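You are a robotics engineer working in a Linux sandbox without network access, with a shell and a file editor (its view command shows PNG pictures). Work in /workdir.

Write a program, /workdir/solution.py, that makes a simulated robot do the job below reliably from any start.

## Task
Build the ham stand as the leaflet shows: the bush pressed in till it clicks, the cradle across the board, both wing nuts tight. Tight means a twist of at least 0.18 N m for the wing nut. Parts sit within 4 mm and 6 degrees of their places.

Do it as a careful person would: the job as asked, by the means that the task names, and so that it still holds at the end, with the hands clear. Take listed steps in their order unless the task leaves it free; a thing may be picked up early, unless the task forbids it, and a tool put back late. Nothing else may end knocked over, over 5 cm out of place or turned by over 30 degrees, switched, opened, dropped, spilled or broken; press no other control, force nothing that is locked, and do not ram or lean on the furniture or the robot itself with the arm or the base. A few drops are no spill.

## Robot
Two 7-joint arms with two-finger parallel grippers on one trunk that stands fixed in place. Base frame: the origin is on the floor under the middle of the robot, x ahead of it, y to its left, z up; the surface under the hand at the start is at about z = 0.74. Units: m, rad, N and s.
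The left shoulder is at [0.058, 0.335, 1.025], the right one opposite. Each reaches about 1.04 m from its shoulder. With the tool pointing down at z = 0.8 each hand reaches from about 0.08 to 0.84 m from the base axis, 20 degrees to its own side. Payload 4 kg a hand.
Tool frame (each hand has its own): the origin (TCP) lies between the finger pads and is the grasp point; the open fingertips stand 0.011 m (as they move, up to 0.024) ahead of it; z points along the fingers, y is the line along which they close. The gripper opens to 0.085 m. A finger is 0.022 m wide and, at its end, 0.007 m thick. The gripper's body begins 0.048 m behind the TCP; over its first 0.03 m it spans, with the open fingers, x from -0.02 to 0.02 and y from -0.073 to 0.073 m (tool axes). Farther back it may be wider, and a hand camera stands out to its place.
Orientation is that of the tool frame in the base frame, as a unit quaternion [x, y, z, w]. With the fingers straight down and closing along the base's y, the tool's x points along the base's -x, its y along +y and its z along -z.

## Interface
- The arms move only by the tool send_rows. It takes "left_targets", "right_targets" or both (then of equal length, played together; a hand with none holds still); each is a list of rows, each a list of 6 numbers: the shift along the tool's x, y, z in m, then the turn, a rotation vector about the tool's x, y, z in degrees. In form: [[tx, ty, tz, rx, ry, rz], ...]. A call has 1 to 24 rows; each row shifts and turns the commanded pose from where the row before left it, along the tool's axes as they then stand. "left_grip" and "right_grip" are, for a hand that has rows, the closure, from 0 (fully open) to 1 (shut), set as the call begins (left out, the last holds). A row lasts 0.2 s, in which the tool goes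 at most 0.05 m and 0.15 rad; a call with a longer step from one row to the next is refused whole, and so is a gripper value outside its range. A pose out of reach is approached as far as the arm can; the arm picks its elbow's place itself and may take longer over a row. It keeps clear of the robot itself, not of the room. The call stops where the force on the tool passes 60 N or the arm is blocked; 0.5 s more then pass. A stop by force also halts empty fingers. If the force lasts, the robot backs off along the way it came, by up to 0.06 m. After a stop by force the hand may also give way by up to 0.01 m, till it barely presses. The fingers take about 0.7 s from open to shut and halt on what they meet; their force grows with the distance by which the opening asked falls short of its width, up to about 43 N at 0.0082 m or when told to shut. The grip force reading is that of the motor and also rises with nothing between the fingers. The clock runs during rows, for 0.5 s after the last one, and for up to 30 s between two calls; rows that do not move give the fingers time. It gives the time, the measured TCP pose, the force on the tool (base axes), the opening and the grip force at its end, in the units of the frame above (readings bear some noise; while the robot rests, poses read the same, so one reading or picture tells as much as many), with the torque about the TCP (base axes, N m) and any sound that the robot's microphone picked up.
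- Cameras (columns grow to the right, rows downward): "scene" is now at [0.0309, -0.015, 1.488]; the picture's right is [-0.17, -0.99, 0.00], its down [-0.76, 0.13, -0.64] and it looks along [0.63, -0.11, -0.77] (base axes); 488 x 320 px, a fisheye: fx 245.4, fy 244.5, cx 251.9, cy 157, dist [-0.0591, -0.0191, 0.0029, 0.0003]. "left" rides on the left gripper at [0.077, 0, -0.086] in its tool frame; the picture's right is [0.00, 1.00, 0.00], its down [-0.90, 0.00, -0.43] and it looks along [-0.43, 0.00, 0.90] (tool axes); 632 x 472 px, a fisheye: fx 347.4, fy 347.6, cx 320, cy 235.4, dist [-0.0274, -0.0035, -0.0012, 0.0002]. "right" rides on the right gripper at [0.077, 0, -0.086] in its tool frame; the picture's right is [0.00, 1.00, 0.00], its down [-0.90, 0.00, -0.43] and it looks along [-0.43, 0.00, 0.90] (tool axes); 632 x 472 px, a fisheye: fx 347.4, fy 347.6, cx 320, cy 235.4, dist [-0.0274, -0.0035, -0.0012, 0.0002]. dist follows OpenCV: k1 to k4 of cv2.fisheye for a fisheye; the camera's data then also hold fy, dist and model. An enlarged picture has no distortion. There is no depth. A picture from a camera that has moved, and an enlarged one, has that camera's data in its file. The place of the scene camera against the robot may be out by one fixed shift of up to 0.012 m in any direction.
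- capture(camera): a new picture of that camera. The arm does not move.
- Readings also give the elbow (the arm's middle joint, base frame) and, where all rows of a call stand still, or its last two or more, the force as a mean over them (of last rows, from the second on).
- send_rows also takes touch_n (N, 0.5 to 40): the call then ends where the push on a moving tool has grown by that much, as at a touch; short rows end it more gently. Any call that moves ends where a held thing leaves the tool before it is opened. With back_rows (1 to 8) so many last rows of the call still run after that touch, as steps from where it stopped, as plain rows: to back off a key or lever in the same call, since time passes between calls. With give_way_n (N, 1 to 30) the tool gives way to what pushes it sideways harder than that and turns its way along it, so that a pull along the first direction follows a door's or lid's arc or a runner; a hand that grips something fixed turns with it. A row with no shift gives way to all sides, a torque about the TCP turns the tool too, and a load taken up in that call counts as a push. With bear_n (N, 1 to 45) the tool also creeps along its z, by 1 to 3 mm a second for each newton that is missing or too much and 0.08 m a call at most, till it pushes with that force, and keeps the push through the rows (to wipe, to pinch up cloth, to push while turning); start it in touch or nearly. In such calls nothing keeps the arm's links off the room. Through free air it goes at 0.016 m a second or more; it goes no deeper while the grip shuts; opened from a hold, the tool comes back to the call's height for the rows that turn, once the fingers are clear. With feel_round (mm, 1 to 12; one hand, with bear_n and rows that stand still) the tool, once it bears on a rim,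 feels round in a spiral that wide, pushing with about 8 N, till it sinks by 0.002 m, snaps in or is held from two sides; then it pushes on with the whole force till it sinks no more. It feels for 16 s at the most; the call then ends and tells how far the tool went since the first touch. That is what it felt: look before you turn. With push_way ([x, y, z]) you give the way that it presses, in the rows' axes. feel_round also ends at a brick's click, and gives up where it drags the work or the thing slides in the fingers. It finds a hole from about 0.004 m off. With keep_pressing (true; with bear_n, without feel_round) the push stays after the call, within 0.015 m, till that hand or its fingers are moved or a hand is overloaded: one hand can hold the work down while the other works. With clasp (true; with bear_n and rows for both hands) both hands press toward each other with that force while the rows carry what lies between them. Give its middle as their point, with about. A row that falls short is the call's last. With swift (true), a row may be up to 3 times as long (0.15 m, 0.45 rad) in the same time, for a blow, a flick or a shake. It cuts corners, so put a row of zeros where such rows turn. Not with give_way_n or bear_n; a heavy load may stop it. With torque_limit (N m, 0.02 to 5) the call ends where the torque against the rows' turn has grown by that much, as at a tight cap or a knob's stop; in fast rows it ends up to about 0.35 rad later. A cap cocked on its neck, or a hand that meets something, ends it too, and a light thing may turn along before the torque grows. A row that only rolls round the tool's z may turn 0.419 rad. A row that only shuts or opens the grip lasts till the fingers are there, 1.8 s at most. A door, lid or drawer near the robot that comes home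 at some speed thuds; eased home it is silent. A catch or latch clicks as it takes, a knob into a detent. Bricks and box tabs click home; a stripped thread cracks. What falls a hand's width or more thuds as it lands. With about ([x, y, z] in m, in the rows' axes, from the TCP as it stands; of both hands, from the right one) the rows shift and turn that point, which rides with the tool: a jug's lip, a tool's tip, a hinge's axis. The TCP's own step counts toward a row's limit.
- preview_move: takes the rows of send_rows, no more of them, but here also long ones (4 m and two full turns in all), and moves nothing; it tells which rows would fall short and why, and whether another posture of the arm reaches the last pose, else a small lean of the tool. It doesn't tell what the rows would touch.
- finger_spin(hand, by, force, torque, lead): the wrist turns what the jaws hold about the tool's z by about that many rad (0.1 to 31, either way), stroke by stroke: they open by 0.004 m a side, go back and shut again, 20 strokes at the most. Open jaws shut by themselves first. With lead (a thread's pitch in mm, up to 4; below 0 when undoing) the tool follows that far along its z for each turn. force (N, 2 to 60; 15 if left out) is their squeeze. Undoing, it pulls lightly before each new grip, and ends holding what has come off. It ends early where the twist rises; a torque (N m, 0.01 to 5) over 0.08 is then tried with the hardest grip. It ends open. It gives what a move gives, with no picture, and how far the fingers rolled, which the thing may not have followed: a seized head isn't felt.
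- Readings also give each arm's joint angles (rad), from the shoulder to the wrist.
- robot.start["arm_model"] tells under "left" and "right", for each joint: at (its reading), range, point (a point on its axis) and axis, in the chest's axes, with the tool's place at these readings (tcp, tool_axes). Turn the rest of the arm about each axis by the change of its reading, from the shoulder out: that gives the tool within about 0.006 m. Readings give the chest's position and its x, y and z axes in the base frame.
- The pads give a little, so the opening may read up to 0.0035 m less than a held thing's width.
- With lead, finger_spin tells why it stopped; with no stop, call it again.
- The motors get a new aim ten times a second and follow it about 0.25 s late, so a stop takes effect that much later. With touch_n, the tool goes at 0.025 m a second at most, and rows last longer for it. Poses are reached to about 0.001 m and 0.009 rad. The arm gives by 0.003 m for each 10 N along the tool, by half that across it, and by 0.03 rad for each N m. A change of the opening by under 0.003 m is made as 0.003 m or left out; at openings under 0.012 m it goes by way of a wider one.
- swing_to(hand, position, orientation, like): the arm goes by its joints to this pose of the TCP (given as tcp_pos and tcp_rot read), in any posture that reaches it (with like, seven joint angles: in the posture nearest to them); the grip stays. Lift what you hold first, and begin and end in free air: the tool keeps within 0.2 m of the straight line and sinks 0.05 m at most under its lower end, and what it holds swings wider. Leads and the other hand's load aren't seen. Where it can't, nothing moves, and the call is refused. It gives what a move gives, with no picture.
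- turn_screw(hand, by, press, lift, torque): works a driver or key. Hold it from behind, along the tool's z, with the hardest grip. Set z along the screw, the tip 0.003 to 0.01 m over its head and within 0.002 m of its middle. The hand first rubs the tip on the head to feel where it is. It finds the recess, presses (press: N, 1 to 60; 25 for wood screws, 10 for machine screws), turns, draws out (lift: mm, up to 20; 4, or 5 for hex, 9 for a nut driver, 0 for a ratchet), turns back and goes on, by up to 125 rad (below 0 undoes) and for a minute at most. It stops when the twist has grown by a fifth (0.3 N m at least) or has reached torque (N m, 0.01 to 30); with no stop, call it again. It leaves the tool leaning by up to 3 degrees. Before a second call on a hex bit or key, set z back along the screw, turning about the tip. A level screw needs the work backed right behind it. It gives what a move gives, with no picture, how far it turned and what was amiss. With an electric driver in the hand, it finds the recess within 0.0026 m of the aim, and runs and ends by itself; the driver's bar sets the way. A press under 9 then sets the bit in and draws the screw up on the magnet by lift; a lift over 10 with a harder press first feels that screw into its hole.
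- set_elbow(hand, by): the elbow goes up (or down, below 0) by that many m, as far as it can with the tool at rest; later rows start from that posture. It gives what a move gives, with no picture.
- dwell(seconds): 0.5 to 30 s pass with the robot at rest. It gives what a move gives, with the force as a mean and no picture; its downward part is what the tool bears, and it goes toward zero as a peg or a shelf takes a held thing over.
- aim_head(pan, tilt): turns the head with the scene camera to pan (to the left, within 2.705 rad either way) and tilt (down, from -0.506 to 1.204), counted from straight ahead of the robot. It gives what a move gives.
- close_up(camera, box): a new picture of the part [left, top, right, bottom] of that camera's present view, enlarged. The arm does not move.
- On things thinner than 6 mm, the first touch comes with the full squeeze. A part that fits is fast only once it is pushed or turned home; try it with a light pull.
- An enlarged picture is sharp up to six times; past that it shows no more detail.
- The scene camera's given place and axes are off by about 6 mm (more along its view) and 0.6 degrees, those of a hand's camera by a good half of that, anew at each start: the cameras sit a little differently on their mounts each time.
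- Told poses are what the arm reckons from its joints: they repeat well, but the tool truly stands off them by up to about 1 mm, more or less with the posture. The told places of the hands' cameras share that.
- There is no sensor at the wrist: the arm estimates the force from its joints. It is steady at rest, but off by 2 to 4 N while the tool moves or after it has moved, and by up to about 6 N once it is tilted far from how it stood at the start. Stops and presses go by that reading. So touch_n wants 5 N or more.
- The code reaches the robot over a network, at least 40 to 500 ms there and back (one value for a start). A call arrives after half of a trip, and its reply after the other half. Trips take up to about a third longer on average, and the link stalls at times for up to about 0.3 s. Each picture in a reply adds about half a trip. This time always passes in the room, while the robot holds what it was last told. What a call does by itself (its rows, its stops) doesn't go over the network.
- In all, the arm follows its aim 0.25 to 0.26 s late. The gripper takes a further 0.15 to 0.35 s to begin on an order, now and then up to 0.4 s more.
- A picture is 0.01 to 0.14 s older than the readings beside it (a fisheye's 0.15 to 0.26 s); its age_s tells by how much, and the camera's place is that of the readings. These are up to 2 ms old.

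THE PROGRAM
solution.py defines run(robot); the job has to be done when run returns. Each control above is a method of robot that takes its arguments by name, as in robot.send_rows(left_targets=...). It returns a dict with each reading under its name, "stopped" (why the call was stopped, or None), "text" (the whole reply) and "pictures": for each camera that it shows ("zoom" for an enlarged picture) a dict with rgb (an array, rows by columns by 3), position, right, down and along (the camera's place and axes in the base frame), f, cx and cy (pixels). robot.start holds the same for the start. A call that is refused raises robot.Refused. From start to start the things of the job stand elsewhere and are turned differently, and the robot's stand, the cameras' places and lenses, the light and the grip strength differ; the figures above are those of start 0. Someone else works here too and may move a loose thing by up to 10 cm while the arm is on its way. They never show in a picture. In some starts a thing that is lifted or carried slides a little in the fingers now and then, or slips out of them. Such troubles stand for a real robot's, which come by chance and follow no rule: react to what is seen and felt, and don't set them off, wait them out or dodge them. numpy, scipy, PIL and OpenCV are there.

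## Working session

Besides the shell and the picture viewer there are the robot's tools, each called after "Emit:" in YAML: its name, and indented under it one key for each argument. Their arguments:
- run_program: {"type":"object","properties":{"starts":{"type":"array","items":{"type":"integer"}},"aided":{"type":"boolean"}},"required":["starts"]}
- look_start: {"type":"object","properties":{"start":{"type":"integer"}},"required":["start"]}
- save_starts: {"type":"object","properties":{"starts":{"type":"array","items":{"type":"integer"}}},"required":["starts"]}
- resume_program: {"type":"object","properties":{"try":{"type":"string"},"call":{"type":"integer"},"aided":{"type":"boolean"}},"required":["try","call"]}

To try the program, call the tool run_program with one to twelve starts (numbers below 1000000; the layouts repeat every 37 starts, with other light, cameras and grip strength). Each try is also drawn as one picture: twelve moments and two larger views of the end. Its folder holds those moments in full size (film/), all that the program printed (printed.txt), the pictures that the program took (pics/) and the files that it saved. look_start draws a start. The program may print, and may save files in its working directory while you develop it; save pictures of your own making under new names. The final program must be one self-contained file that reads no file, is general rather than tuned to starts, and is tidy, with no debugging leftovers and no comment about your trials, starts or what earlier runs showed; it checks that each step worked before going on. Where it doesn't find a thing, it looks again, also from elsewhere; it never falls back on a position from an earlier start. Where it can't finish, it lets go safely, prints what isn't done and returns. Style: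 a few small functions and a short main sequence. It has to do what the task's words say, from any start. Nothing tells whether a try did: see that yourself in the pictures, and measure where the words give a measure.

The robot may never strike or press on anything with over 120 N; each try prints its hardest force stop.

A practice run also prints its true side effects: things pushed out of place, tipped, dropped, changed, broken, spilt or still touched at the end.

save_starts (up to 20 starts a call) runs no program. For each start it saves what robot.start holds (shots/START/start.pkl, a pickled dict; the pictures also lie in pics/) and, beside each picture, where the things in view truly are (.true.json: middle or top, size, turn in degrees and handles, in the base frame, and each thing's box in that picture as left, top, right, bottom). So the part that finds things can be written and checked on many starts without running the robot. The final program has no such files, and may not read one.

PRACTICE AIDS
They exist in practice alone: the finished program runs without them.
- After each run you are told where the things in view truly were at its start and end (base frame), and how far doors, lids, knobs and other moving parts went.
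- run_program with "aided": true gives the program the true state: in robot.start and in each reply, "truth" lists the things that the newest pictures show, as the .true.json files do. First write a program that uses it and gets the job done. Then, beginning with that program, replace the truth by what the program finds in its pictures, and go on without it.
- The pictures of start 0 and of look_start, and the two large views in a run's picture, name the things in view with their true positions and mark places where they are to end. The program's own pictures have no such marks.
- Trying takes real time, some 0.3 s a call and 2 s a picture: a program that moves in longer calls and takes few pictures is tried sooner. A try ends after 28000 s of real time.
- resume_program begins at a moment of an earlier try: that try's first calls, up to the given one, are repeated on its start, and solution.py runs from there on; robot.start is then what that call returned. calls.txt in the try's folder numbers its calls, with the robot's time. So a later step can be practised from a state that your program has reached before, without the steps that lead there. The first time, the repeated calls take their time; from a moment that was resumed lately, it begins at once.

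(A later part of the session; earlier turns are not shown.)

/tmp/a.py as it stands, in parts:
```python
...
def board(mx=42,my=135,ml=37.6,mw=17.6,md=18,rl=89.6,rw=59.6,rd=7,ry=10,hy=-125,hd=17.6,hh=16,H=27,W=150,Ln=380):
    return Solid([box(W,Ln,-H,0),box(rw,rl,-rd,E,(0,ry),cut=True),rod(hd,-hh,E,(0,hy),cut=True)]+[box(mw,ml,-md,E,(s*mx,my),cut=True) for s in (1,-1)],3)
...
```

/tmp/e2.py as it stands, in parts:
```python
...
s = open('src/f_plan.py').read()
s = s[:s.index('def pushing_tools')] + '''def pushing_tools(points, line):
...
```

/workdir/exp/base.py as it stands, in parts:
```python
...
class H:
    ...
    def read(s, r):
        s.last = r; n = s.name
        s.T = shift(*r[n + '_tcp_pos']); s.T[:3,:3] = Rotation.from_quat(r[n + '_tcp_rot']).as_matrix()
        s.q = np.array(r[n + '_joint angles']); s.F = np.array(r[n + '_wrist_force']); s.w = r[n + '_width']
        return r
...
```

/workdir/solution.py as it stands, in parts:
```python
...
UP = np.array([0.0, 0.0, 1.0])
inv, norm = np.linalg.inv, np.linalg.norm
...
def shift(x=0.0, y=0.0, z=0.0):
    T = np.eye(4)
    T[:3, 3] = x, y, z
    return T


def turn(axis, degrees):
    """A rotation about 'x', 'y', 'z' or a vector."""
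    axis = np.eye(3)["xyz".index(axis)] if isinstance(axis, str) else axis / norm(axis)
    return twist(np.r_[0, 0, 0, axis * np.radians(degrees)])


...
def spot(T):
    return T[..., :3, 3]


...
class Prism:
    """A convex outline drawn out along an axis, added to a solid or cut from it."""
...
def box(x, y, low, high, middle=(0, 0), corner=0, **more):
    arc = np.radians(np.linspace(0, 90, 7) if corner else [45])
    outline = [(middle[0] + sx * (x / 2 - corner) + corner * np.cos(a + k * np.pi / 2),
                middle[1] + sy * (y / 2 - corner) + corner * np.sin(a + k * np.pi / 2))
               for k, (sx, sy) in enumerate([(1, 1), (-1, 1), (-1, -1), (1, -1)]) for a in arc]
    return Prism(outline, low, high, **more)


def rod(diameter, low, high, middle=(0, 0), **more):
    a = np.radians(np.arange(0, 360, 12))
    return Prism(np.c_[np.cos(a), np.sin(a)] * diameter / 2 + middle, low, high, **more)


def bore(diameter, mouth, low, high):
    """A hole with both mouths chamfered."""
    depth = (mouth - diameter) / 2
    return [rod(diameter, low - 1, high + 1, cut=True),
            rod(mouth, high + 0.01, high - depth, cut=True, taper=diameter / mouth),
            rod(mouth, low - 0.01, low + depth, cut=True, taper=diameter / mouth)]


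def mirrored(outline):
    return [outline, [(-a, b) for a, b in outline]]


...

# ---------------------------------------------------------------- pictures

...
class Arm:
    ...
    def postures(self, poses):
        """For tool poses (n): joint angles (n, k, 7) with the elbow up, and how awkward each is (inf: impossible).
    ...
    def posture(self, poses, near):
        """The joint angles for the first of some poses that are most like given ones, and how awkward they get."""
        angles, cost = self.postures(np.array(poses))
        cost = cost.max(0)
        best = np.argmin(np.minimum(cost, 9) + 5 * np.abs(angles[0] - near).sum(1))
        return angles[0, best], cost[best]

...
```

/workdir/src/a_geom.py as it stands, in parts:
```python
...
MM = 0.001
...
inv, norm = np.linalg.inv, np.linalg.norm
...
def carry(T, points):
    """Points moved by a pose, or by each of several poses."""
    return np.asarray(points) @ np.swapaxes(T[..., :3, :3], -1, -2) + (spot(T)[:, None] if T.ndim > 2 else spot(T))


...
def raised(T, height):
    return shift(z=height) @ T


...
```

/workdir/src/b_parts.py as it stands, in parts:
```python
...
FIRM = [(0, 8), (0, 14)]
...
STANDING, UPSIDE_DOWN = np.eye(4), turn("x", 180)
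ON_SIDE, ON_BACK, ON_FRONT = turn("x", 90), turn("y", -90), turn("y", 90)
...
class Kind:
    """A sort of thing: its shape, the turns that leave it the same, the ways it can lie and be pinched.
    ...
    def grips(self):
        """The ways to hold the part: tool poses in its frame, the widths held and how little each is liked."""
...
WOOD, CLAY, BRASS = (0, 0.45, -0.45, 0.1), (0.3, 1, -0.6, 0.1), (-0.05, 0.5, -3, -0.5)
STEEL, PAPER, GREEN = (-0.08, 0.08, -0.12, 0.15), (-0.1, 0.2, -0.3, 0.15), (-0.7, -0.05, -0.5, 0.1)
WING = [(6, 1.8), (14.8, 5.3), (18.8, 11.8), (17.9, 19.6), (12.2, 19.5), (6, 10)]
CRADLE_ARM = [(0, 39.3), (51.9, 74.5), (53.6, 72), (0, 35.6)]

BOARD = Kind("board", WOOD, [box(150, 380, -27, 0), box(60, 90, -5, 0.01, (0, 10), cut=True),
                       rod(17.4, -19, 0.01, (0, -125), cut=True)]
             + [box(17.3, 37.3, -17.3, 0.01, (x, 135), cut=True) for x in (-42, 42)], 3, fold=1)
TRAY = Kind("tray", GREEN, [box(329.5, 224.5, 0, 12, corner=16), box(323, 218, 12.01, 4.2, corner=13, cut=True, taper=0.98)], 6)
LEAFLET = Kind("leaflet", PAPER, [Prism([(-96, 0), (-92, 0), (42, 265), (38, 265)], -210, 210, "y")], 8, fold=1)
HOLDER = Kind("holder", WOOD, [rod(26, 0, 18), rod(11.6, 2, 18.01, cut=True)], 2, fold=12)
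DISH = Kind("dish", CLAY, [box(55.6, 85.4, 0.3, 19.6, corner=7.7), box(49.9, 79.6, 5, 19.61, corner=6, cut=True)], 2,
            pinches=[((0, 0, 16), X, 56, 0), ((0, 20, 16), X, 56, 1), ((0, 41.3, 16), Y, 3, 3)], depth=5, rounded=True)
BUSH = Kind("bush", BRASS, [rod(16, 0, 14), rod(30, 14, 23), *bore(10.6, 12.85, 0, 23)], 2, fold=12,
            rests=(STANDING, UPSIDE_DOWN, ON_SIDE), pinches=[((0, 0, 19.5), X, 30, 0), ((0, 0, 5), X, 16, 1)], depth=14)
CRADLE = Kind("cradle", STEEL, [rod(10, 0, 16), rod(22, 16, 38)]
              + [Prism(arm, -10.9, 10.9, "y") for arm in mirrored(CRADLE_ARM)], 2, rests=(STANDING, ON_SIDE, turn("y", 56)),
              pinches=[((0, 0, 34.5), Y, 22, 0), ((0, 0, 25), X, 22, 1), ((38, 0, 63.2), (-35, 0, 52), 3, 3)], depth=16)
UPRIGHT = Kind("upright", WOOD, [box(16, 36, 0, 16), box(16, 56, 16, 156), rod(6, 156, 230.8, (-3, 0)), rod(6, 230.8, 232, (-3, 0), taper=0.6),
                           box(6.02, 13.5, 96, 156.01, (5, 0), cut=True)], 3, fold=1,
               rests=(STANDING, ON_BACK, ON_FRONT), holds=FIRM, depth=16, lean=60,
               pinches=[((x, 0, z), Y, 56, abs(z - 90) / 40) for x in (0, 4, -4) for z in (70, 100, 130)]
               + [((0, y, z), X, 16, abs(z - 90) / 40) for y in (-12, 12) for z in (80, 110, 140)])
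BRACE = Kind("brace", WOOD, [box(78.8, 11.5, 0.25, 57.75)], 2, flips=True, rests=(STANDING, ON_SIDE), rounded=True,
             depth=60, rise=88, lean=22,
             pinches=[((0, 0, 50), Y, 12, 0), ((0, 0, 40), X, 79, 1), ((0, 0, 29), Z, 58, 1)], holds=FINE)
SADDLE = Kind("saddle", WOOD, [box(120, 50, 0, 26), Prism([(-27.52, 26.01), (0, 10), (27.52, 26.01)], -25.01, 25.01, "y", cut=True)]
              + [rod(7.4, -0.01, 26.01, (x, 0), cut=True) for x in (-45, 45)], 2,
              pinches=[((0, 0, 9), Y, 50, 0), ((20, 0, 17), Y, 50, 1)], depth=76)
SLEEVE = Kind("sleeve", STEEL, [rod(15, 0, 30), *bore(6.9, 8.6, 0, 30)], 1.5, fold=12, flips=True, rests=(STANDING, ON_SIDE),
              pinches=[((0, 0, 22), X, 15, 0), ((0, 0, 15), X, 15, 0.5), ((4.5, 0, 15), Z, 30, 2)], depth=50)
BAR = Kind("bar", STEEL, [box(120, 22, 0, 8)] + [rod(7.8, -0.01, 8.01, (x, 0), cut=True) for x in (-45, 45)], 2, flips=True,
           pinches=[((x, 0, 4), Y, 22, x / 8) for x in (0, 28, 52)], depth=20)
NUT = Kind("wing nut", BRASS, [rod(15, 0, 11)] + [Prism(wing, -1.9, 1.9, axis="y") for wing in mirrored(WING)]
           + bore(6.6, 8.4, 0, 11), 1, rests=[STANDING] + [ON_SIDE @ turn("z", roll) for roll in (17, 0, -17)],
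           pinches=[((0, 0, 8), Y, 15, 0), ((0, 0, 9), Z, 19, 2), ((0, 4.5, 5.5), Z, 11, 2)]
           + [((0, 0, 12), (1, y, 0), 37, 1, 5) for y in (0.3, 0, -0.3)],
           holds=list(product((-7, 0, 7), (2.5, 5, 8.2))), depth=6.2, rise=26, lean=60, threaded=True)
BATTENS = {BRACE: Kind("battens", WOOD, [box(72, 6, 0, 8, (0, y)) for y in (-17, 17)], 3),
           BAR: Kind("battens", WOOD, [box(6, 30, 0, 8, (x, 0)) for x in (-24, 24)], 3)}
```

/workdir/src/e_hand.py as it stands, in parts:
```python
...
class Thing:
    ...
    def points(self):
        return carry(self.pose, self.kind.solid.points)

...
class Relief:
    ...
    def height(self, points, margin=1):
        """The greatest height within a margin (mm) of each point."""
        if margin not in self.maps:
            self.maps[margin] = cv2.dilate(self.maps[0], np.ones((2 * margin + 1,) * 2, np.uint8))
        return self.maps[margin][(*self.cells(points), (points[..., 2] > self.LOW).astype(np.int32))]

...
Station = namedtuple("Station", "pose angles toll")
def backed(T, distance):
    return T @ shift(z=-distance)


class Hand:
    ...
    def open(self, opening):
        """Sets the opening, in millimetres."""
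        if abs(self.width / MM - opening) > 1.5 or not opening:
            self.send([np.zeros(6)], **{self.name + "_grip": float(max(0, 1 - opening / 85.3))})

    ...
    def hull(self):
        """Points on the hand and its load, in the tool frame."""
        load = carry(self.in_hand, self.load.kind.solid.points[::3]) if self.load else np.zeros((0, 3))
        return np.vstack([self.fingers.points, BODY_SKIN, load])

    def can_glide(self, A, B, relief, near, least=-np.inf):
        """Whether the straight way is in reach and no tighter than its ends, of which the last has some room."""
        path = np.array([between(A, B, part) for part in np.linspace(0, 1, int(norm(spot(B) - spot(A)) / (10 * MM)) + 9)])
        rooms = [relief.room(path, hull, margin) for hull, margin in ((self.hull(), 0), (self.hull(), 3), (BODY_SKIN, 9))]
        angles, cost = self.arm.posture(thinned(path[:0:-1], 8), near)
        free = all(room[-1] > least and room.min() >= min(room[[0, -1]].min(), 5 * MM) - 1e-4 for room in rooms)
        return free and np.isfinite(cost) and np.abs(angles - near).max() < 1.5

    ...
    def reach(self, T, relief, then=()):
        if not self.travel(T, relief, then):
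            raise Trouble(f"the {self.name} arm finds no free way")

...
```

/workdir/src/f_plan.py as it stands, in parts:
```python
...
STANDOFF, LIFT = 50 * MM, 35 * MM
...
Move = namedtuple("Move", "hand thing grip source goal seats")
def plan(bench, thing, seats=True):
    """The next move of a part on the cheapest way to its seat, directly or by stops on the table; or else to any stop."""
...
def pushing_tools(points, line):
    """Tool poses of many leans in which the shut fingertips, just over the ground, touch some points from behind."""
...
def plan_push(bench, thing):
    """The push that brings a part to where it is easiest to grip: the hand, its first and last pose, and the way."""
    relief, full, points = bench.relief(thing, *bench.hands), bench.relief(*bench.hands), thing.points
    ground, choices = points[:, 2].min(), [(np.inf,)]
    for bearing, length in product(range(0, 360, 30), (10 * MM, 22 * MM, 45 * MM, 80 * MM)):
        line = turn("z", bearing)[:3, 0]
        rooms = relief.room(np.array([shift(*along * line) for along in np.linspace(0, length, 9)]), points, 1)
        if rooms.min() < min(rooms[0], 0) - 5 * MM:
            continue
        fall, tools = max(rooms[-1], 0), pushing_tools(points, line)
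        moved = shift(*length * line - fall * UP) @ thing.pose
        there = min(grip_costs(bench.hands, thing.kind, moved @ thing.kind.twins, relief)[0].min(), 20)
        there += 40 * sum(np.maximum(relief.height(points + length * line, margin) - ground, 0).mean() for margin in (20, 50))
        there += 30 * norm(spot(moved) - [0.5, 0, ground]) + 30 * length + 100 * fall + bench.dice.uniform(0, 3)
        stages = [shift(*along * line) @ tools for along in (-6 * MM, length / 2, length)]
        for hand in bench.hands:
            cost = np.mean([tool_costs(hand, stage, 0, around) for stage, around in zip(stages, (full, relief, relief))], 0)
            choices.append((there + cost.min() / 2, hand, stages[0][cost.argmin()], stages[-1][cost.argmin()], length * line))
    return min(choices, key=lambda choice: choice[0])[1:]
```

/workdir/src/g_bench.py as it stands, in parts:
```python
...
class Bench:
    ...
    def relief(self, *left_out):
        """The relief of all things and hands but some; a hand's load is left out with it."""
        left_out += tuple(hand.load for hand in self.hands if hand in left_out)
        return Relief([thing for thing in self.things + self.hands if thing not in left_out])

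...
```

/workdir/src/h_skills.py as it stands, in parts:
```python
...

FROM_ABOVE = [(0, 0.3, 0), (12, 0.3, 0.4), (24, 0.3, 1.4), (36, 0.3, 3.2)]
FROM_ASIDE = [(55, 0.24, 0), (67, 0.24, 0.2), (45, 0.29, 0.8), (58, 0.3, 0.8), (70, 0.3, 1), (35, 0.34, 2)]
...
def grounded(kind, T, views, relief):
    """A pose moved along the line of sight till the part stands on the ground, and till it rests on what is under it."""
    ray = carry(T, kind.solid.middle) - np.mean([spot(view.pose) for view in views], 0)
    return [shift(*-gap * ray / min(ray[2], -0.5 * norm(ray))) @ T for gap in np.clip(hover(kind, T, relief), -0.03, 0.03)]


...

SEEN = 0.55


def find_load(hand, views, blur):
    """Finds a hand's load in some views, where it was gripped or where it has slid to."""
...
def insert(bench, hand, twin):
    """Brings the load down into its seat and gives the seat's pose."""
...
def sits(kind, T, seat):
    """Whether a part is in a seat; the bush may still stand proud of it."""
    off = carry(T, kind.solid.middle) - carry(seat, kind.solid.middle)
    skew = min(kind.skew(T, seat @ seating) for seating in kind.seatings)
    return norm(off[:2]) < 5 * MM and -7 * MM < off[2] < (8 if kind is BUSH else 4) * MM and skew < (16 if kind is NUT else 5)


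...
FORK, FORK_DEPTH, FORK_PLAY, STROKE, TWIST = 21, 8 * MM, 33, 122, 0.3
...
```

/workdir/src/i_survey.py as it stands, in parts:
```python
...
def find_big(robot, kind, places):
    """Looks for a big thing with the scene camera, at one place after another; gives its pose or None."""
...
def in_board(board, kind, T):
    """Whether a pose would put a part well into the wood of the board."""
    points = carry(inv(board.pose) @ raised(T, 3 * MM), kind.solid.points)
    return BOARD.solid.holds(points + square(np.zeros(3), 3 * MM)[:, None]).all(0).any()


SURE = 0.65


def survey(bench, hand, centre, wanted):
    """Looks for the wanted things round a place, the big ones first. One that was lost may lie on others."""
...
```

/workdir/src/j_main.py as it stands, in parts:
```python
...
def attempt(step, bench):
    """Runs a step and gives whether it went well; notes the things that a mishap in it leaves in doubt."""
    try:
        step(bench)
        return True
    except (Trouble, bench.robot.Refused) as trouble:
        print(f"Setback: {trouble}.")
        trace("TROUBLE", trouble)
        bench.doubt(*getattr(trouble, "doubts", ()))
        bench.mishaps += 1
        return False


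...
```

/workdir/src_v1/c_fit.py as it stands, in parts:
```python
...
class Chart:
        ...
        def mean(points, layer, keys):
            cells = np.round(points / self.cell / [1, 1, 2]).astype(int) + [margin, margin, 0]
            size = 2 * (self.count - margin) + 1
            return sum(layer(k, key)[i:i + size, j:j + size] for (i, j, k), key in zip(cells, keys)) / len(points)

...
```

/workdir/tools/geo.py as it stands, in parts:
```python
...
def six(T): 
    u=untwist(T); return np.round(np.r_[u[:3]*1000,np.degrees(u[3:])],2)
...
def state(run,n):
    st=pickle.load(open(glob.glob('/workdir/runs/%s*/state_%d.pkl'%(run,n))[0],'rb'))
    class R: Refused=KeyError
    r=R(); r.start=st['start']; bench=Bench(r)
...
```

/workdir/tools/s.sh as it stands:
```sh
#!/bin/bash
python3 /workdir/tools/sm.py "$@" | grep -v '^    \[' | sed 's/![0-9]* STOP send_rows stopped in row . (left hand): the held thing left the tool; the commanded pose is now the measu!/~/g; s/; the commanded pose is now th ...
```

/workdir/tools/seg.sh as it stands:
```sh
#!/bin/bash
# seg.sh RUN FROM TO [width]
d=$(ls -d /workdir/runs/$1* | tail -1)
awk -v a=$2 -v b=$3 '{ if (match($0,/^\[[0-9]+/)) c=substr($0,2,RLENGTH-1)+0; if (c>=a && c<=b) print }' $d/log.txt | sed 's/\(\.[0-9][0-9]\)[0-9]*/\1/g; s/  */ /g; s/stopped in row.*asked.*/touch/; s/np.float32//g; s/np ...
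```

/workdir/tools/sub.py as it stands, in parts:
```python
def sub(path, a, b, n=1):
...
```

```bash
cd /workdir && tools/s.sh 041 | cut -c1-220
```

```text
== 041_start19

 100/217s dish <r w56 seat c8 t30>30> arc p z0.34
 139/313s bush <r w30 seat c4 t15>15> arc arc p z1.58
 179/406s bush press15 heard: snap'] press25
 186/425s cradle <r w22 seat c1 t15>15> p z0.22
 221/493s upright <l w56 seat c4 t0>90> p z0.56
 262/589s upright <l w56 STOP c12 t0>90>
 283/649s upright <l w16 seat c3 t45>45> arc p z0.91
 326/740s brace <l w58 seat c23 t15>90> p z0.27
 367/834s saddle <l w50 seat c6 t30>30> p z6.93
 408/924s sleeve <l w15 seat c3 t15>15> p z0.22
 449/1020s sleeve <l w15 seat c1 t15>15> p z-0.36
 491/1109s bar <r w22 STOP c14 t0>0>
 512/1154s bar <l w22 seat c5 t15>15> p z0.36
 552/1235s wing nut <l w15 seat c5 t30>30> p z0.66
 591/1318s wing nutssssssssssssTT gap1.57
 695/1580s wing nut <r w37 seat c5 t0>90>
 704/1605s wing nut <l w37 seat c9 t61>60> arc !727 noway 60 2! v157:load0.66 p z0.07
 747/1740s wing nutssssssssssssTT ~ gap0.78 !868 DONE []! | last 868 2047  ['703', '571'] cpu 224
== 041_start44

 102/191s dish <r w56 seat c2 t15>15> !110 TROUBLE the dish is not where it was!
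 126/243s dish <r w56 seat c5 t15>15> arc P z0.98
 165/311s bush <r w30 seat c3 t0>0> p z1.48
 204/379s bush press15 press25 heard: snap'] press35
 214/407s cradle <r w22 seat c1 t0>0> p z0.28
 252/471s upright <l w56 seat c4 t0>90> v094:board0.85(-1,1,-4|-0,0,-0) p z0.66
 294/545s upright <l w56 STOP c12 t15>75>
 319/602s upright <l w16 seat c3 t45>45> p z0.77
 359/672s brace <r w79 STOP c16 t15>75> arc
 382/719s brace <l w12 seat c4 t0>0> p z-0.15
 422/787s saddle <r w50 seat c7 t30>30> p z6.69
 462/856s sleeve <l w15 seat c1 t15>15> p z0.08
 502/927s sleeve <l w15 seat c1 t0>0> p z-0.13
 539/982s bar <r w22 seat c6 t30>30> p z-0.15
 577/1042s wing nut <r w37 seat c6 t0>90> arc p z0.8
 616/1118s wing nutssssssssssssTT gap1.49
 719/1330s wing nut <r w11 STOP c18 t0>0>
 739/1378s wing nut <r w37 seat c6 t0>90>
 747/1390s wing nut <l w37 seat c7 t0>90> p z0.93
 789/1490s wing nutssssTssssTssTssT ~T ~ gap0.63 !934 DONE []! | last 934 1760  ['714', '568'] cpu 267
== 041_start49

 107/215s dish <r w56 seat c2 t15>15> p z0.58
 144/281s bush <r w30 seat c3 t0>0> arc p z1.96
 185/372s bush press15 heard: snap'] press25
 195/404s cradle <r w22 seat c1 t15>15> p z0.4
 233/467s upright <l w56 seat c4 t0>90> p z0.64
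 276/547s upright <l w56 STOP c12 t15>75>
 300/604s upright <l w16 seat c3 t45>45> arc p z1.13
 340/676s brace <r w79 STOP c16 t15>75> arc
 364/727s brace <l w12 seat c4 t0>0> P p z0.02
 411/810s saddle <r w50 seat c7 t30>30> p z6.63
 454/885s sleeve <l w15 seat c1 t15>15> p z-0.05
 494/963s sleeve <l w15 seat c1 t0>0> p z0.17
 534/1035s bar <r w22 seat c6 t30>30> p z0.65
 573/1105s wing nut <r w37 seat c6 t30>60>
 583/1129s wing nut <r w37 seat c6 t30>60>
 590/1157s wing nut <r w37 seat c11 t60>30> p z0.13
 625/1240s wing nutssssssssssssTT ~ gap-0.01
 728/1467s wing nut <r w11 STOP c18 t0>0>
 750/1528s wing nut <r w37 seat c6 t0>90>
 758/1542s wing nut <l w37 seat c6 t0>90> p z0.01
 798/1642s wing nutssssssssssssT ~T ~ gap0.90 !919 DONE []! | last 919 1893  ['687', '576'] cpu 299
```

```bash
cd /workdir && tools/seg.sh 041_start44 422 462 200; ls runs/041_start44/*saddle* 2>/dev/null; ls runs/041_start49/film | head -20
```

```text
[422 787s] v114 seated brace match 0.93 moved [0.43 -1.14 1.69] [1.3 -0.21 -0.7] at [674.5 154.9 848.9]
[422 787s] STATE saddle ['691', '568'] cpu 165
[422 787s] plan saddle right 50 465 True 7.13 29.99 30.00
[433 806s] v115 measure saddle match 0.96 moved [-0.39 -0.22 0.15] [0.01 -0.01 0.08] at [708.2 -249.6 743.2]
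[436 812s] gripped 49.90 50 [0.41 1.3 -0.03 -0.16 -0.1 0.04] [-0.1 -0.1 0.2]
[442 824s] v116 load saddle match 0.93 moved [-0.07 0.22 -0.31] [0.14 0.62 0.44] at [674.5 153.7 1002.9] ((0.93), (136.79)) ((0.89), (129.78))
[450 838s] v117 load saddle match 0.86 moved [1.94 1.05 1.45] [-0.18 -0.31 0.05] at [676.5 154.7 1004.4] ((0.86), (223.82)) ((0.86), (225.25))
[450 838s] v118 bearer upright match 0.87 moved [0.07 -0.82 -0.68] [-0.81 -0.08 0.3] at [715.4 154.3 749.9]
[450 838s] v119 bearer upright match 0.83 moved [0.18 0. -1.4] [-0.89 -0.36 -0.35] at [632.3 154.5 750.3]
[450 838s] span 89.87 [[-1.23 2.9 -1.08]
 [-1.1 2.32 -0.68]]
[452 842s] peck [0. 0. 0.] [-0.52 -0.02 68.69 0.4 0.05 -0.02] [0.7 -0.2 -1.] None
[453 846s] slide [-0.82 -0.12 6.79 0.31 0.05 0.12] [0. 0. 3.] None
[454 848s] down [-0.82 -0.12 6.69 0.31 0.05 0.12] [-0.1 0.4 0.8] touch
[462 856s] v120 seated saddle match 0.85 moved [-0.14 -0.66 -0.87] [-0.17 -0.05 0.51] at [673.9 155.4 905.2]
[462 856s] STATE sleeve ['691', '580'] cpu 171
[462 856s] plan sleeve left 15 271 True 1.25 15.00 15.00
00_0s.png
01_35s.png
02_101s.png
03_176s.png
04_280s.png
05_447s.png
06_650s.png
07_806s.png
08_993s.png
09_1305s.png
10_1611s.png
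11_1893s.png
```

View /workdir/runs/041_start49/film.png

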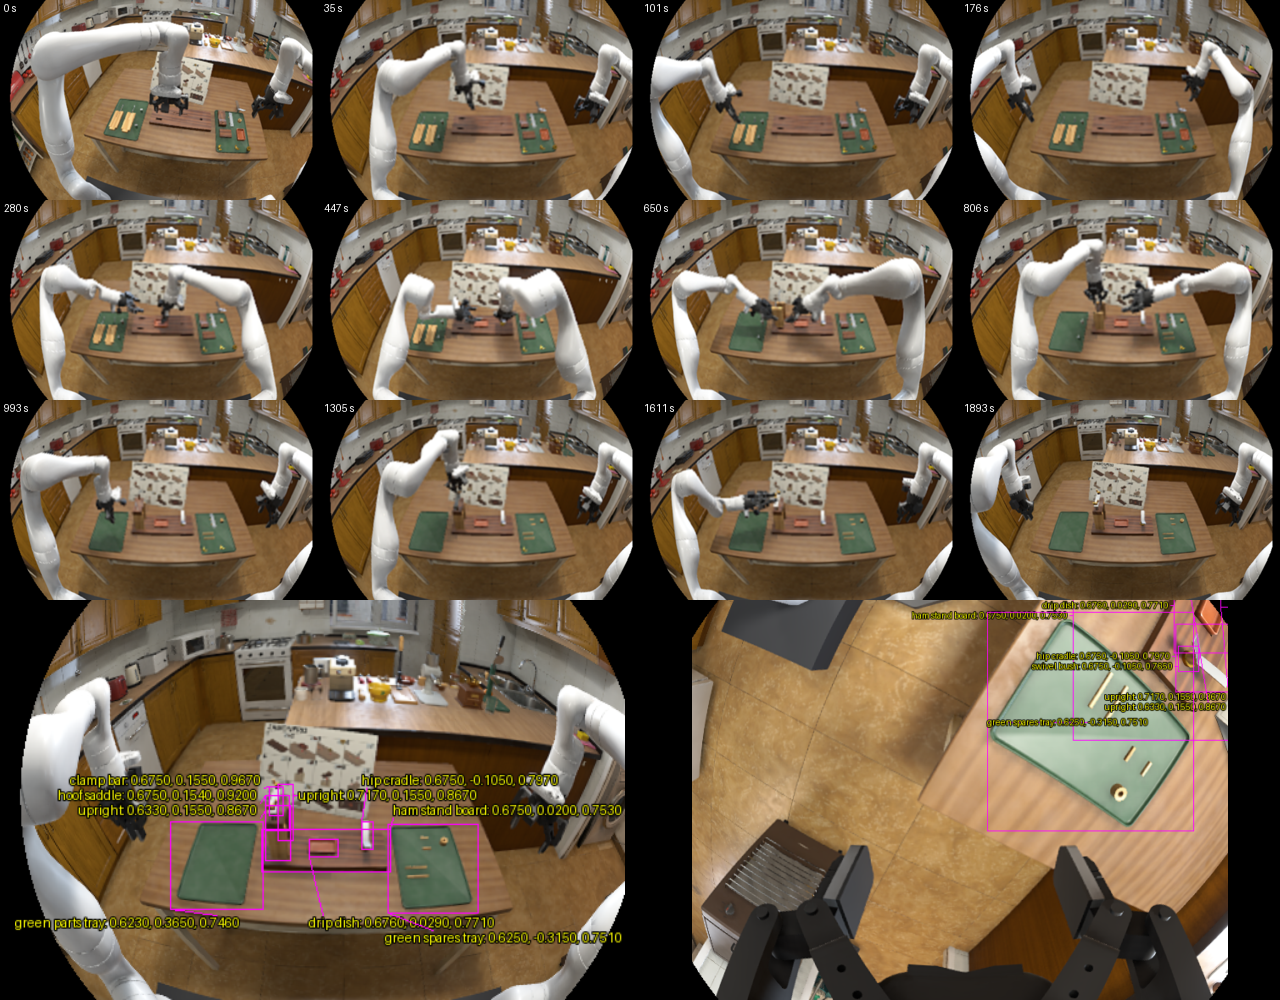

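```bash
cd /workdir && cat > /tmp/d.py <<'EOF'
exec(open('tools/geo.py').read())
b=state('041_start44',422); s=b.parts[6]
m=plan(b,s); G=s.kind.grips[0][m.grip]; print(m.grip, six(G), G[:3,2], G[:3,0])
T=m.goal@G
for u in b.parts[3:5]:
    top=carry(u.pose,[[-0.003,0,0.232]]); print('stud top in tool',carry(inv(T),top)/MM, 'at +7', carry(inv(raised(T,7*MM)),top)/MM)
EOF
python3 /tmp/d.py; python3 -c "
import cv2,numpy as np
ims=[cv2.imread('runs/041_start44/%s.jpg'%v) for v in ('v117_load','v120_seated')]
ims=[cv2.resize(i,None,fx=1100/i.shape[1],fy=1100/i.shape[1]) for i in ims]
cv2.imwrite('view/a.png',np.vstack(ims))"
```

```text
465 [  24.87    0.     25.44   -0.   -150.     -0.  ] [-0.5    0.    -0.866] [-0.866  0.     0.5  ]
stud top in tool [[84.594 -2.065 -9.082]] at +7 [[81.094 -2.065 -3.019]]
stud top in tool [[  7.739  -0.507 -54.768]] at +7 [[  4.239  -0.507 -48.706]]
```

View /workdir/view/a.png

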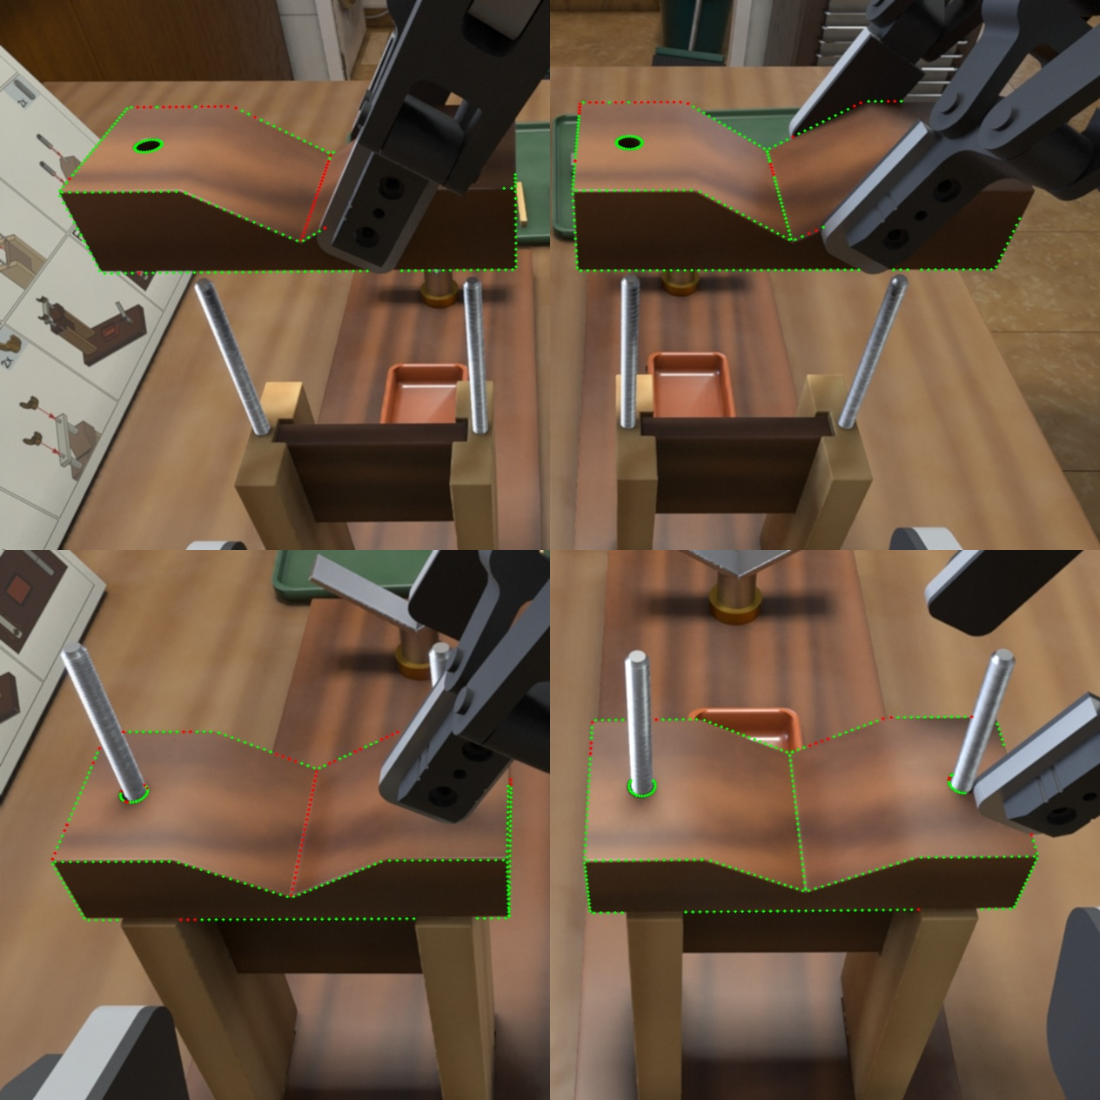

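```bash
cd /workdir && python3 tools/final.py && awk 'length>125{print FNR": "length": "$0}' solution.py | cut -c1-190; grep -n "#" solution.py | grep -v "# -----" | head; python3 -m pyflakes solution.py 2>&1 | head
```

```text
1864 lines; too long: [358, 366, 957]
284: 127:         return [np.array([turn("z", yaw) @ rest for yaw in np.arange(0, span, step)]) for rest, span in zip(self.rests, spans)]
348: 128: TRAY = Kind("tray", GREEN, [box(329.5, 224.5, 0, 12, corner=16), box(323, 218, 12.01, 4.2, corner=13, cut=True, taper=0.98)], 6)
358: 143: UPRIGHT = Kind("upright", WOOD, [box(16, 36, 0, 16), box(16, 56, 16, 156), rod(6, 156, 230.8, (-3, 0)), rod(6, 230.8, 232, (-3, 0), taper=0.6),
366: 132: SADDLE = Kind("saddle", WOOD, [box(120, 50, 0, 26), Prism([(-27.52, 26.01), (0, 10), (27.52, 26.01)], -25.01, 25.01, "y", cut=True)]
923: 129:         return [Station(P, self.arm.posture([P], angles)[0] if i else angles, toll + 0.8 * bool(i) + 7 * norm(spot(P) - spot(T)))
957: 131:             if postures and np.abs(postures[0][0] - self.angles).max() < 0.7 and self.can_glide(self.pose, T, relief, self.angles):
988: 128:         """Goes to a station by the joints or, where the robot declines that, along the same arc; gives whether it got there."""
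1102: 127:     return Move(hands[h], thing, grip, sources[h, grip], ends[end][1][h, grip], end == 0) if np.isfinite(total.min()) else None
1148: 126:         there += 40 * sum(np.maximum(relief.height(points + length * line, margin) - ground, 0).mean() for margin in (20, 50))
1153: 126:             choices.append((there + cost.min() / 2, hand, stages[0][cost.argmin()], stages[-1][cost.argmin()], length * line))
1234: 129:     dislikes = np.where(room[1] > 35 * MM, dislikes + 2 * np.sum(np.less(room, 20 * MM), 0), np.inf) + 4 * np.abs(poses[:, 2, 1])
1280: 129:     leaning = [grounded(kind, shift(*middle) @ turn(turn("z", bearing)[:3, 0], lean) @ shift(*-middle) @ guess, views, relief)[1]
1542: 126:     return norm(off[:2]) < 5 * MM and -7 * MM < off[2] < (8 if kind is BUSH else 4) * MM and skew < (16 if kind is NUT else 5)
1612: 129:     hand.reach(backed(midway, LIFT), bench.relief(hand), [midway @ turn("z", roll) for roll in np.linspace(-STROKE, STROKE, 11)])
1655: 129:     pose, known = find_big(bench.robot, BOARD, [(0.65, 0.07), (0.65, -0.15), (0.65, 0.25), (0.5, 0), (0.8, 0)]), bench.board.pose
1698: 129:     return T if match > SURE and over_ground > -5 * MM and over_things < 15 * MM and not in_board(bench.board, kind, T) else None
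python3.13: No module named pyflakes
```

```bash
cd /workdir && cat > /tmp/e.py <<'EOF'
import sys; sys.path.insert(0,'tools')
from sub import sub
B='src/b_parts.py'; H='src/h_skills.py'; G='src/g_bench.py'; J='src/j_main.py'; E='src/e_hand.py'; F='src/f_plan.py'; I='src/i_survey.py'
sub(B,'''        return [np.array([turn("z", yaw) @ rest for yaw in np.arange(0, span, step)]) for rest, span in zip(self.rests, spans)]
''','''        return [np.array([turn("z", yaw) @ rest for yaw in np.arange(0, span, step)])
                for rest, span in zip(self.rests, spans)]
''')
s=open(B).read()
a=s.index('BOARD = Kind('); b=s.index('BATTENS = ')
s=s[:a]+'''BOARD = Kind("board", WOOD,
             [box(150, 380, -27, 0), box(60, 90, -5, 0.01, (0, 10), cut=True), rod(17.4, -19, 0.01, (0, -125), cut=True),
              *(box(17.3, 37.3, -17.3, 0.01, (x, 135), cut=True) for x in (-42, 42))], 3, fold=1)
TRAY = Kind("tray", GREEN,
            [box(329.5, 224.5, 0, 12, corner=16), box(323, 218, 12.01, 4.2, corner=13, cut=True, taper=0.98)], 6)
LEAFLET = Kind("leaflet", PAPER, [Prism([(-96, 0), (-92, 0), (42, 265), (38, 265)], -210, 210, "y")], 8, fold=1)
HOLDER = Kind("holder", WOOD, [rod(26, 0, 18), rod(11.6, 2, 18.01, cut=True)], 2, fold=12)
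DISH = Kind("dish", CLAY,
            [box(55.6, 85.4, 0.3, 19.6, corner=7.7), box(49.9, 79.6, 5, 19.61, corner=6, cut=True)], 2,
            rounded=True, depth=5,
            pinches=[((0, 0, 16), X, 56, 0), ((0, 20, 16), X, 56, 1), ((0, 41.3, 16), Y, 3, 3)])
BUSH = Kind("bush", BRASS,
            [rod(16, 0, 14), rod(30, 14, 23), *bore(10.6, 12.85, 0, 23)], 2,
            fold=12, rests=(STANDING, UPSIDE_DOWN, ON_SIDE), depth=14,
            pinches=[((0, 0, 19.5), X, 30, 0), ((0, 0, 5), X, 16, 1)])
CRADLE = Kind("cradle", STEEL,
              [rod(10, 0, 16), rod(22, 16, 38), *(Prism(arm, -10.9, 10.9, "y") for arm in mirrored(CRADLE_ARM))], 2,
              rests=(STANDING, ON_SIDE, turn("y", 56)), depth=16,
              pinches=[((0, 0, 34.5), Y, 22, 0), ((0, 0, 25), X, 22, 1), ((38, 0, 63.2), (-35, 0, 52), 3, 3)])
UPRIGHT = Kind("upright", WOOD,
               [box(16, 36, 0, 16), box(16, 56, 16, 156), rod(6, 156, 230.8, (-3, 0)),
                rod(6, 230.8, 232, (-3, 0), taper=0.6), box(6.02, 13.5, 96, 156.01, (5, 0), cut=True)], 3,
               fold=1, rests=(STANDING, ON_BACK, ON_FRONT), holds=FIRM, depth=16, lean=60,
               pinches=[((x, 0, z), Y, 56, abs(z - 90) / 40) for x in (0, 4, -4) for z in (70, 100, 130)]
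               + [((0, y, z), X, 16, abs(z - 90) / 40) for y in (-12, 12) for z in (80, 110, 140)])
BRACE = Kind("brace", WOOD,
             [box(78.8, 11.5, 0.25, 57.75)], 2,
             rounded=True, flips=True, rests=(STANDING, ON_SIDE), depth=60, rise=88, lean=22,
             pinches=[((0, 0, 50), Y, 12, 0), ((0, 0, 40), X, 79, 1), ((0, 0, 29), Z, 58, 1)])
SADDLE = Kind("saddle", WOOD,
              [box(120, 50, 0, 26), Prism([(-27.52, 26.01), (0, 10), (27.52, 26.01)], -25.01, 25.01, "y", cut=True),
               *(rod(7.4, -0.01, 26.01, (x, 0), cut=True) for x in (-45, 45))], 2,
              depth=76, pinches=[((0, 0, 9), Y, 50, 0), ((20, 0, 17), Y, 50, 1)])
SLEEVE = Kind("sleeve", STEEL,
              [rod(15, 0, 30), *bore(6.9, 8.6, 0, 30)], 1.5,
              fold=12, flips=True, rests=(STANDING, ON_SIDE), depth=50,
              pinches=[((0, 0, 22), X, 15, 0), ((0, 0, 15), X, 15, 0.5), ((4.5, 0, 15), Z, 30, 2)])
BAR = Kind("bar", STEEL,
           [box(120, 22, 0, 8), *(rod(7.8, -0.01, 8.01, (x, 0), cut=True) for x in (-45, 45))], 2,
           flips=True, depth=20, pinches=[((x, 0, 4), Y, 22, x / 8) for x in (0, 28, 52)])
NUT = Kind("wing nut", BRASS,
           [rod(15, 0, 11), *(Prism(wing, -1.9, 1.9, "y") for wing in mirrored(WING)), *bore(6.6, 8.4, 0, 11)], 1,
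           threaded=True, rests=[STANDING] + [ON_SIDE @ turn("z", roll) for roll in (17, 0, -17)],
           holds=list(product((-7, 0, 7), (2.5, 5, 8.2))), depth=6.2, rise=26, lean=60,
           pinches=[((0, 0, 8), Y, 15, 0), ((0, 0, 9), Z, 19, 2), ((0, 4.5, 5.5), Z, 11, 2)]
           + [((0, 0, 12), (1, y, 0), 37, 1, 5) for y in (0.3, 0, -0.3)])
'''+s[b:]
open(B,'w').write(s)
sub(E,'''        return [Station(P, self.arm.posture([P], angles)[0] if i else angles, toll + 0.8 * bool(i) + 7 * norm(spot(P) - spot(T)))
                for i, (P, room) in enumerate(zip(poses, relief.room(np.array(poses), self.hull(), 20)))
                if room > 21 * MM and (not i or self.can_glide(T, P, relief, angles))]
''','''        roomy = relief.room(np.array(poses), self.hull(), 20) > 21 * MM
        return [Station(T, angles, toll)] * int(roomy[0]) + [
            Station(P, self.arm.posture([P], angles)[0], toll + 0.8 + 7 * norm(spot(P) - spot(T)))
            for P, free in zip(poses[1:], roomy[1:]) if free and self.can_glide(T, P, relief, angles)]
''')
sub(E,'''            if postures and np.abs(postures[0][0] - self.angles).max() < 0.7 and self.can_glide(self.pose, T, relief, self.angles):
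''','''            alike = postures and np.abs(postures[0][0] - self.angles).max() < 0.7
            if alike and self.can_glide(self.pose, T, relief, self.angles):
''')
sub(E,'"""Goes to a station by the joints or, where the robot declines that, along the same arc; gives whether it got there."""','"""Goes to a station by the joints or, if that is declined, along the same arc; gives whether it got there."""')
sub(F,'''    return Move(hands[h], thing, grip, sources[h, grip], ends[end][1][h, grip], end == 0) if np.isfinite(total.min()) else None
''','''    if np.isinf(total.min()):
        return None
    return Move(hands[h], thing, grip, sources[h, grip], ends[end][1][h, grip], end == 0)
''')
sub(F,'''        there += 40 * sum(np.maximum(relief.height(points + length * line, margin) - ground, 0).mean() for margin in (20, 50))
''','''        there += 40 * sum(np.maximum(relief.height(points + way, margin) - ground, 0).mean() for margin in (20, 50))
''')
sub(F,'''        fall, tools = max(rooms[-1], 0), pushing_tools(points, line)
        moved = shift(*length * line - fall * UP) @ thing.pose
''','''        way, fall, tools = length * line, max(rooms[-1], 0), pushing_tools(points, line)
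        moved = shift(*way - fall * UP) @ thing.pose
''')
sub(F,'stages[-1][cost.argmin()], length * line))','stages[-1][cost.argmin()], way))')
sub(H,'''    dislikes = np.where(room[1] > 35 * MM, dislikes + 2 * np.sum(np.less(room, 20 * MM), 0), np.inf) + 4 * np.abs(poses[:, 2, 1])
''','''    dislikes = np.array(dislikes) + 2 * np.sum(np.less(room, 20 * MM), 0) + 4 * np.abs(poses[:, 2, 1])
    dislikes[room[1] <= 35 * MM] = np.inf
''')
sub(H,'''    leaning = [grounded(kind, shift(*middle) @ turn(turn("z", bearing)[:3, 0], lean) @ shift(*-middle) @ guess, views, relief)[1]
               for lean, bearing in product((11, 24), range(0, 360, 45))]
''','''    leans = [turn(turn("z", bearing)[:3, 0], lean) for lean, bearing in product((11, 24), range(0, 360, 45))]
    leaning = [grounded(kind, shift(*middle) @ lean @ shift(*-middle) @ guess, views, relief)[1] for lean in leans]
''')
sub(H,'''    return norm(off[:2]) < 5 * MM and -7 * MM < off[2] < (8 if kind is BUSH else 4) * MM and skew < (16 if kind is NUT else 5)
''','''    return norm(off[:2]) < 5 and -7 < off[2] < (8 if kind is BUSH else 4) and skew < (16 if kind is NUT else 5)
''')
sub(H,'    off = carry(T, kind.solid.middle) - carry(seat, kind.solid.middle)\n','    off = (carry(T, kind.solid.middle) - carry(seat, kind.solid.middle)) / MM\n')
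sub(H,'''    hand.reach(backed(midway, LIFT), bench.relief(hand), [midway @ turn("z", roll) for roll in np.linspace(-STROKE, STROKE, 11)])
''','''    rolls = [midway @ turn("z", roll) for roll in np.linspace(-STROKE, STROKE, 11)]
    hand.reach(backed(midway, LIFT), bench.relief(hand), rolls)
''')
sub(I,'''    pose, known = find_big(bench.robot, BOARD, [(0.65, 0.07), (0.65, -0.15), (0.65, 0.25), (0.5, 0), (0.8, 0)]), bench.board.pose
''','''    known = bench.board.pose
    pose = find_big(bench.robot, BOARD, [(0.65, 0.07), (0.65, -0.15), (0.65, 0.25), (0.5, 0), (0.8, 0)])
''')
sub(I,'''    return T if match > SURE and over_ground > -5 * MM and over_things < 15 * MM and not in_board(bench.board, kind, T) else None
''','''    borne = over_ground > -5 * MM and over_things < 15 * MM and not in_board(bench.board, kind, T)
    return T if match > SURE and borne else None
''')
# the two thresholds of a match go with the fit
sub(I,'SURE = 0.65\n\n\n','')
sub(H,'SEEN = 0.55\n\n\n','')
sub(H,'FROM_ABOVE = [','SEEN, SURE = 0.55, 0.65\nFROM_ABOVE = [')
sub(J,'    except (Trouble, bench.robot.Refused) as trouble:\n','    except Exception as trouble:\n')
EOF
python3 /tmp/e.py && python3 tools/final.py && awk 'length>125{print FNR": "length": "$0}' solution.py | cut -c1-190; diff <(python3 - <<'EOF'
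import glob
for f in sorted(glob.glob('/workdir/src/[a-b]_*.py')): exec(open(f).read())
for k in [BOARD,TRAY,DISH,BUSH,CRADLE,UPRIGHT,BRACE,SADDLE,SLEEVE,BAR,NUT]: print(k.name,len(k.solid.points),round(k.solid.points.sum(),6),k.depth,k.rise,k.lean,k.fold,k.flips,k.solid.rounded,len(k.rests),len(k.seatings),len(k.pinches),k.holds)
EOF
) <(python3 - <<'EOF'
s=open('/workdir/runs/041_start19/solution.py').read()
exec(s[:s.index('# ---------------------------------------------------------------- pictures')])
for k in [BOARD,TRAY,DISH,BUSH,CRADLE,UPRIGHT,BRACE,SADDLE,SLEEVE,BAR,NUT]: print(k.name,len(k.solid.points),round(k.solid.points.sum(),6),k.depth,k.rise,k.lean,k.fold,k.flips,k.solid.rounded,len(k.rests),len(k.seatings),len(k.pinches),k.holds)
EOF
) && echo same
```

```text
1881 lines; too long: []
same
```

```bash
cd /workdir && python3 tools/mock.py 3 9 | cut -c1-300; python3 tools/final.py && cp solution.py final_042.py
```

```text
start 3 [0.675 0.02  0.767]
  total 915 s, cpu 45
start 9 [0.625 0.02  0.767]
  total 883 s, cpu 40
1881 lines; too long: []
```

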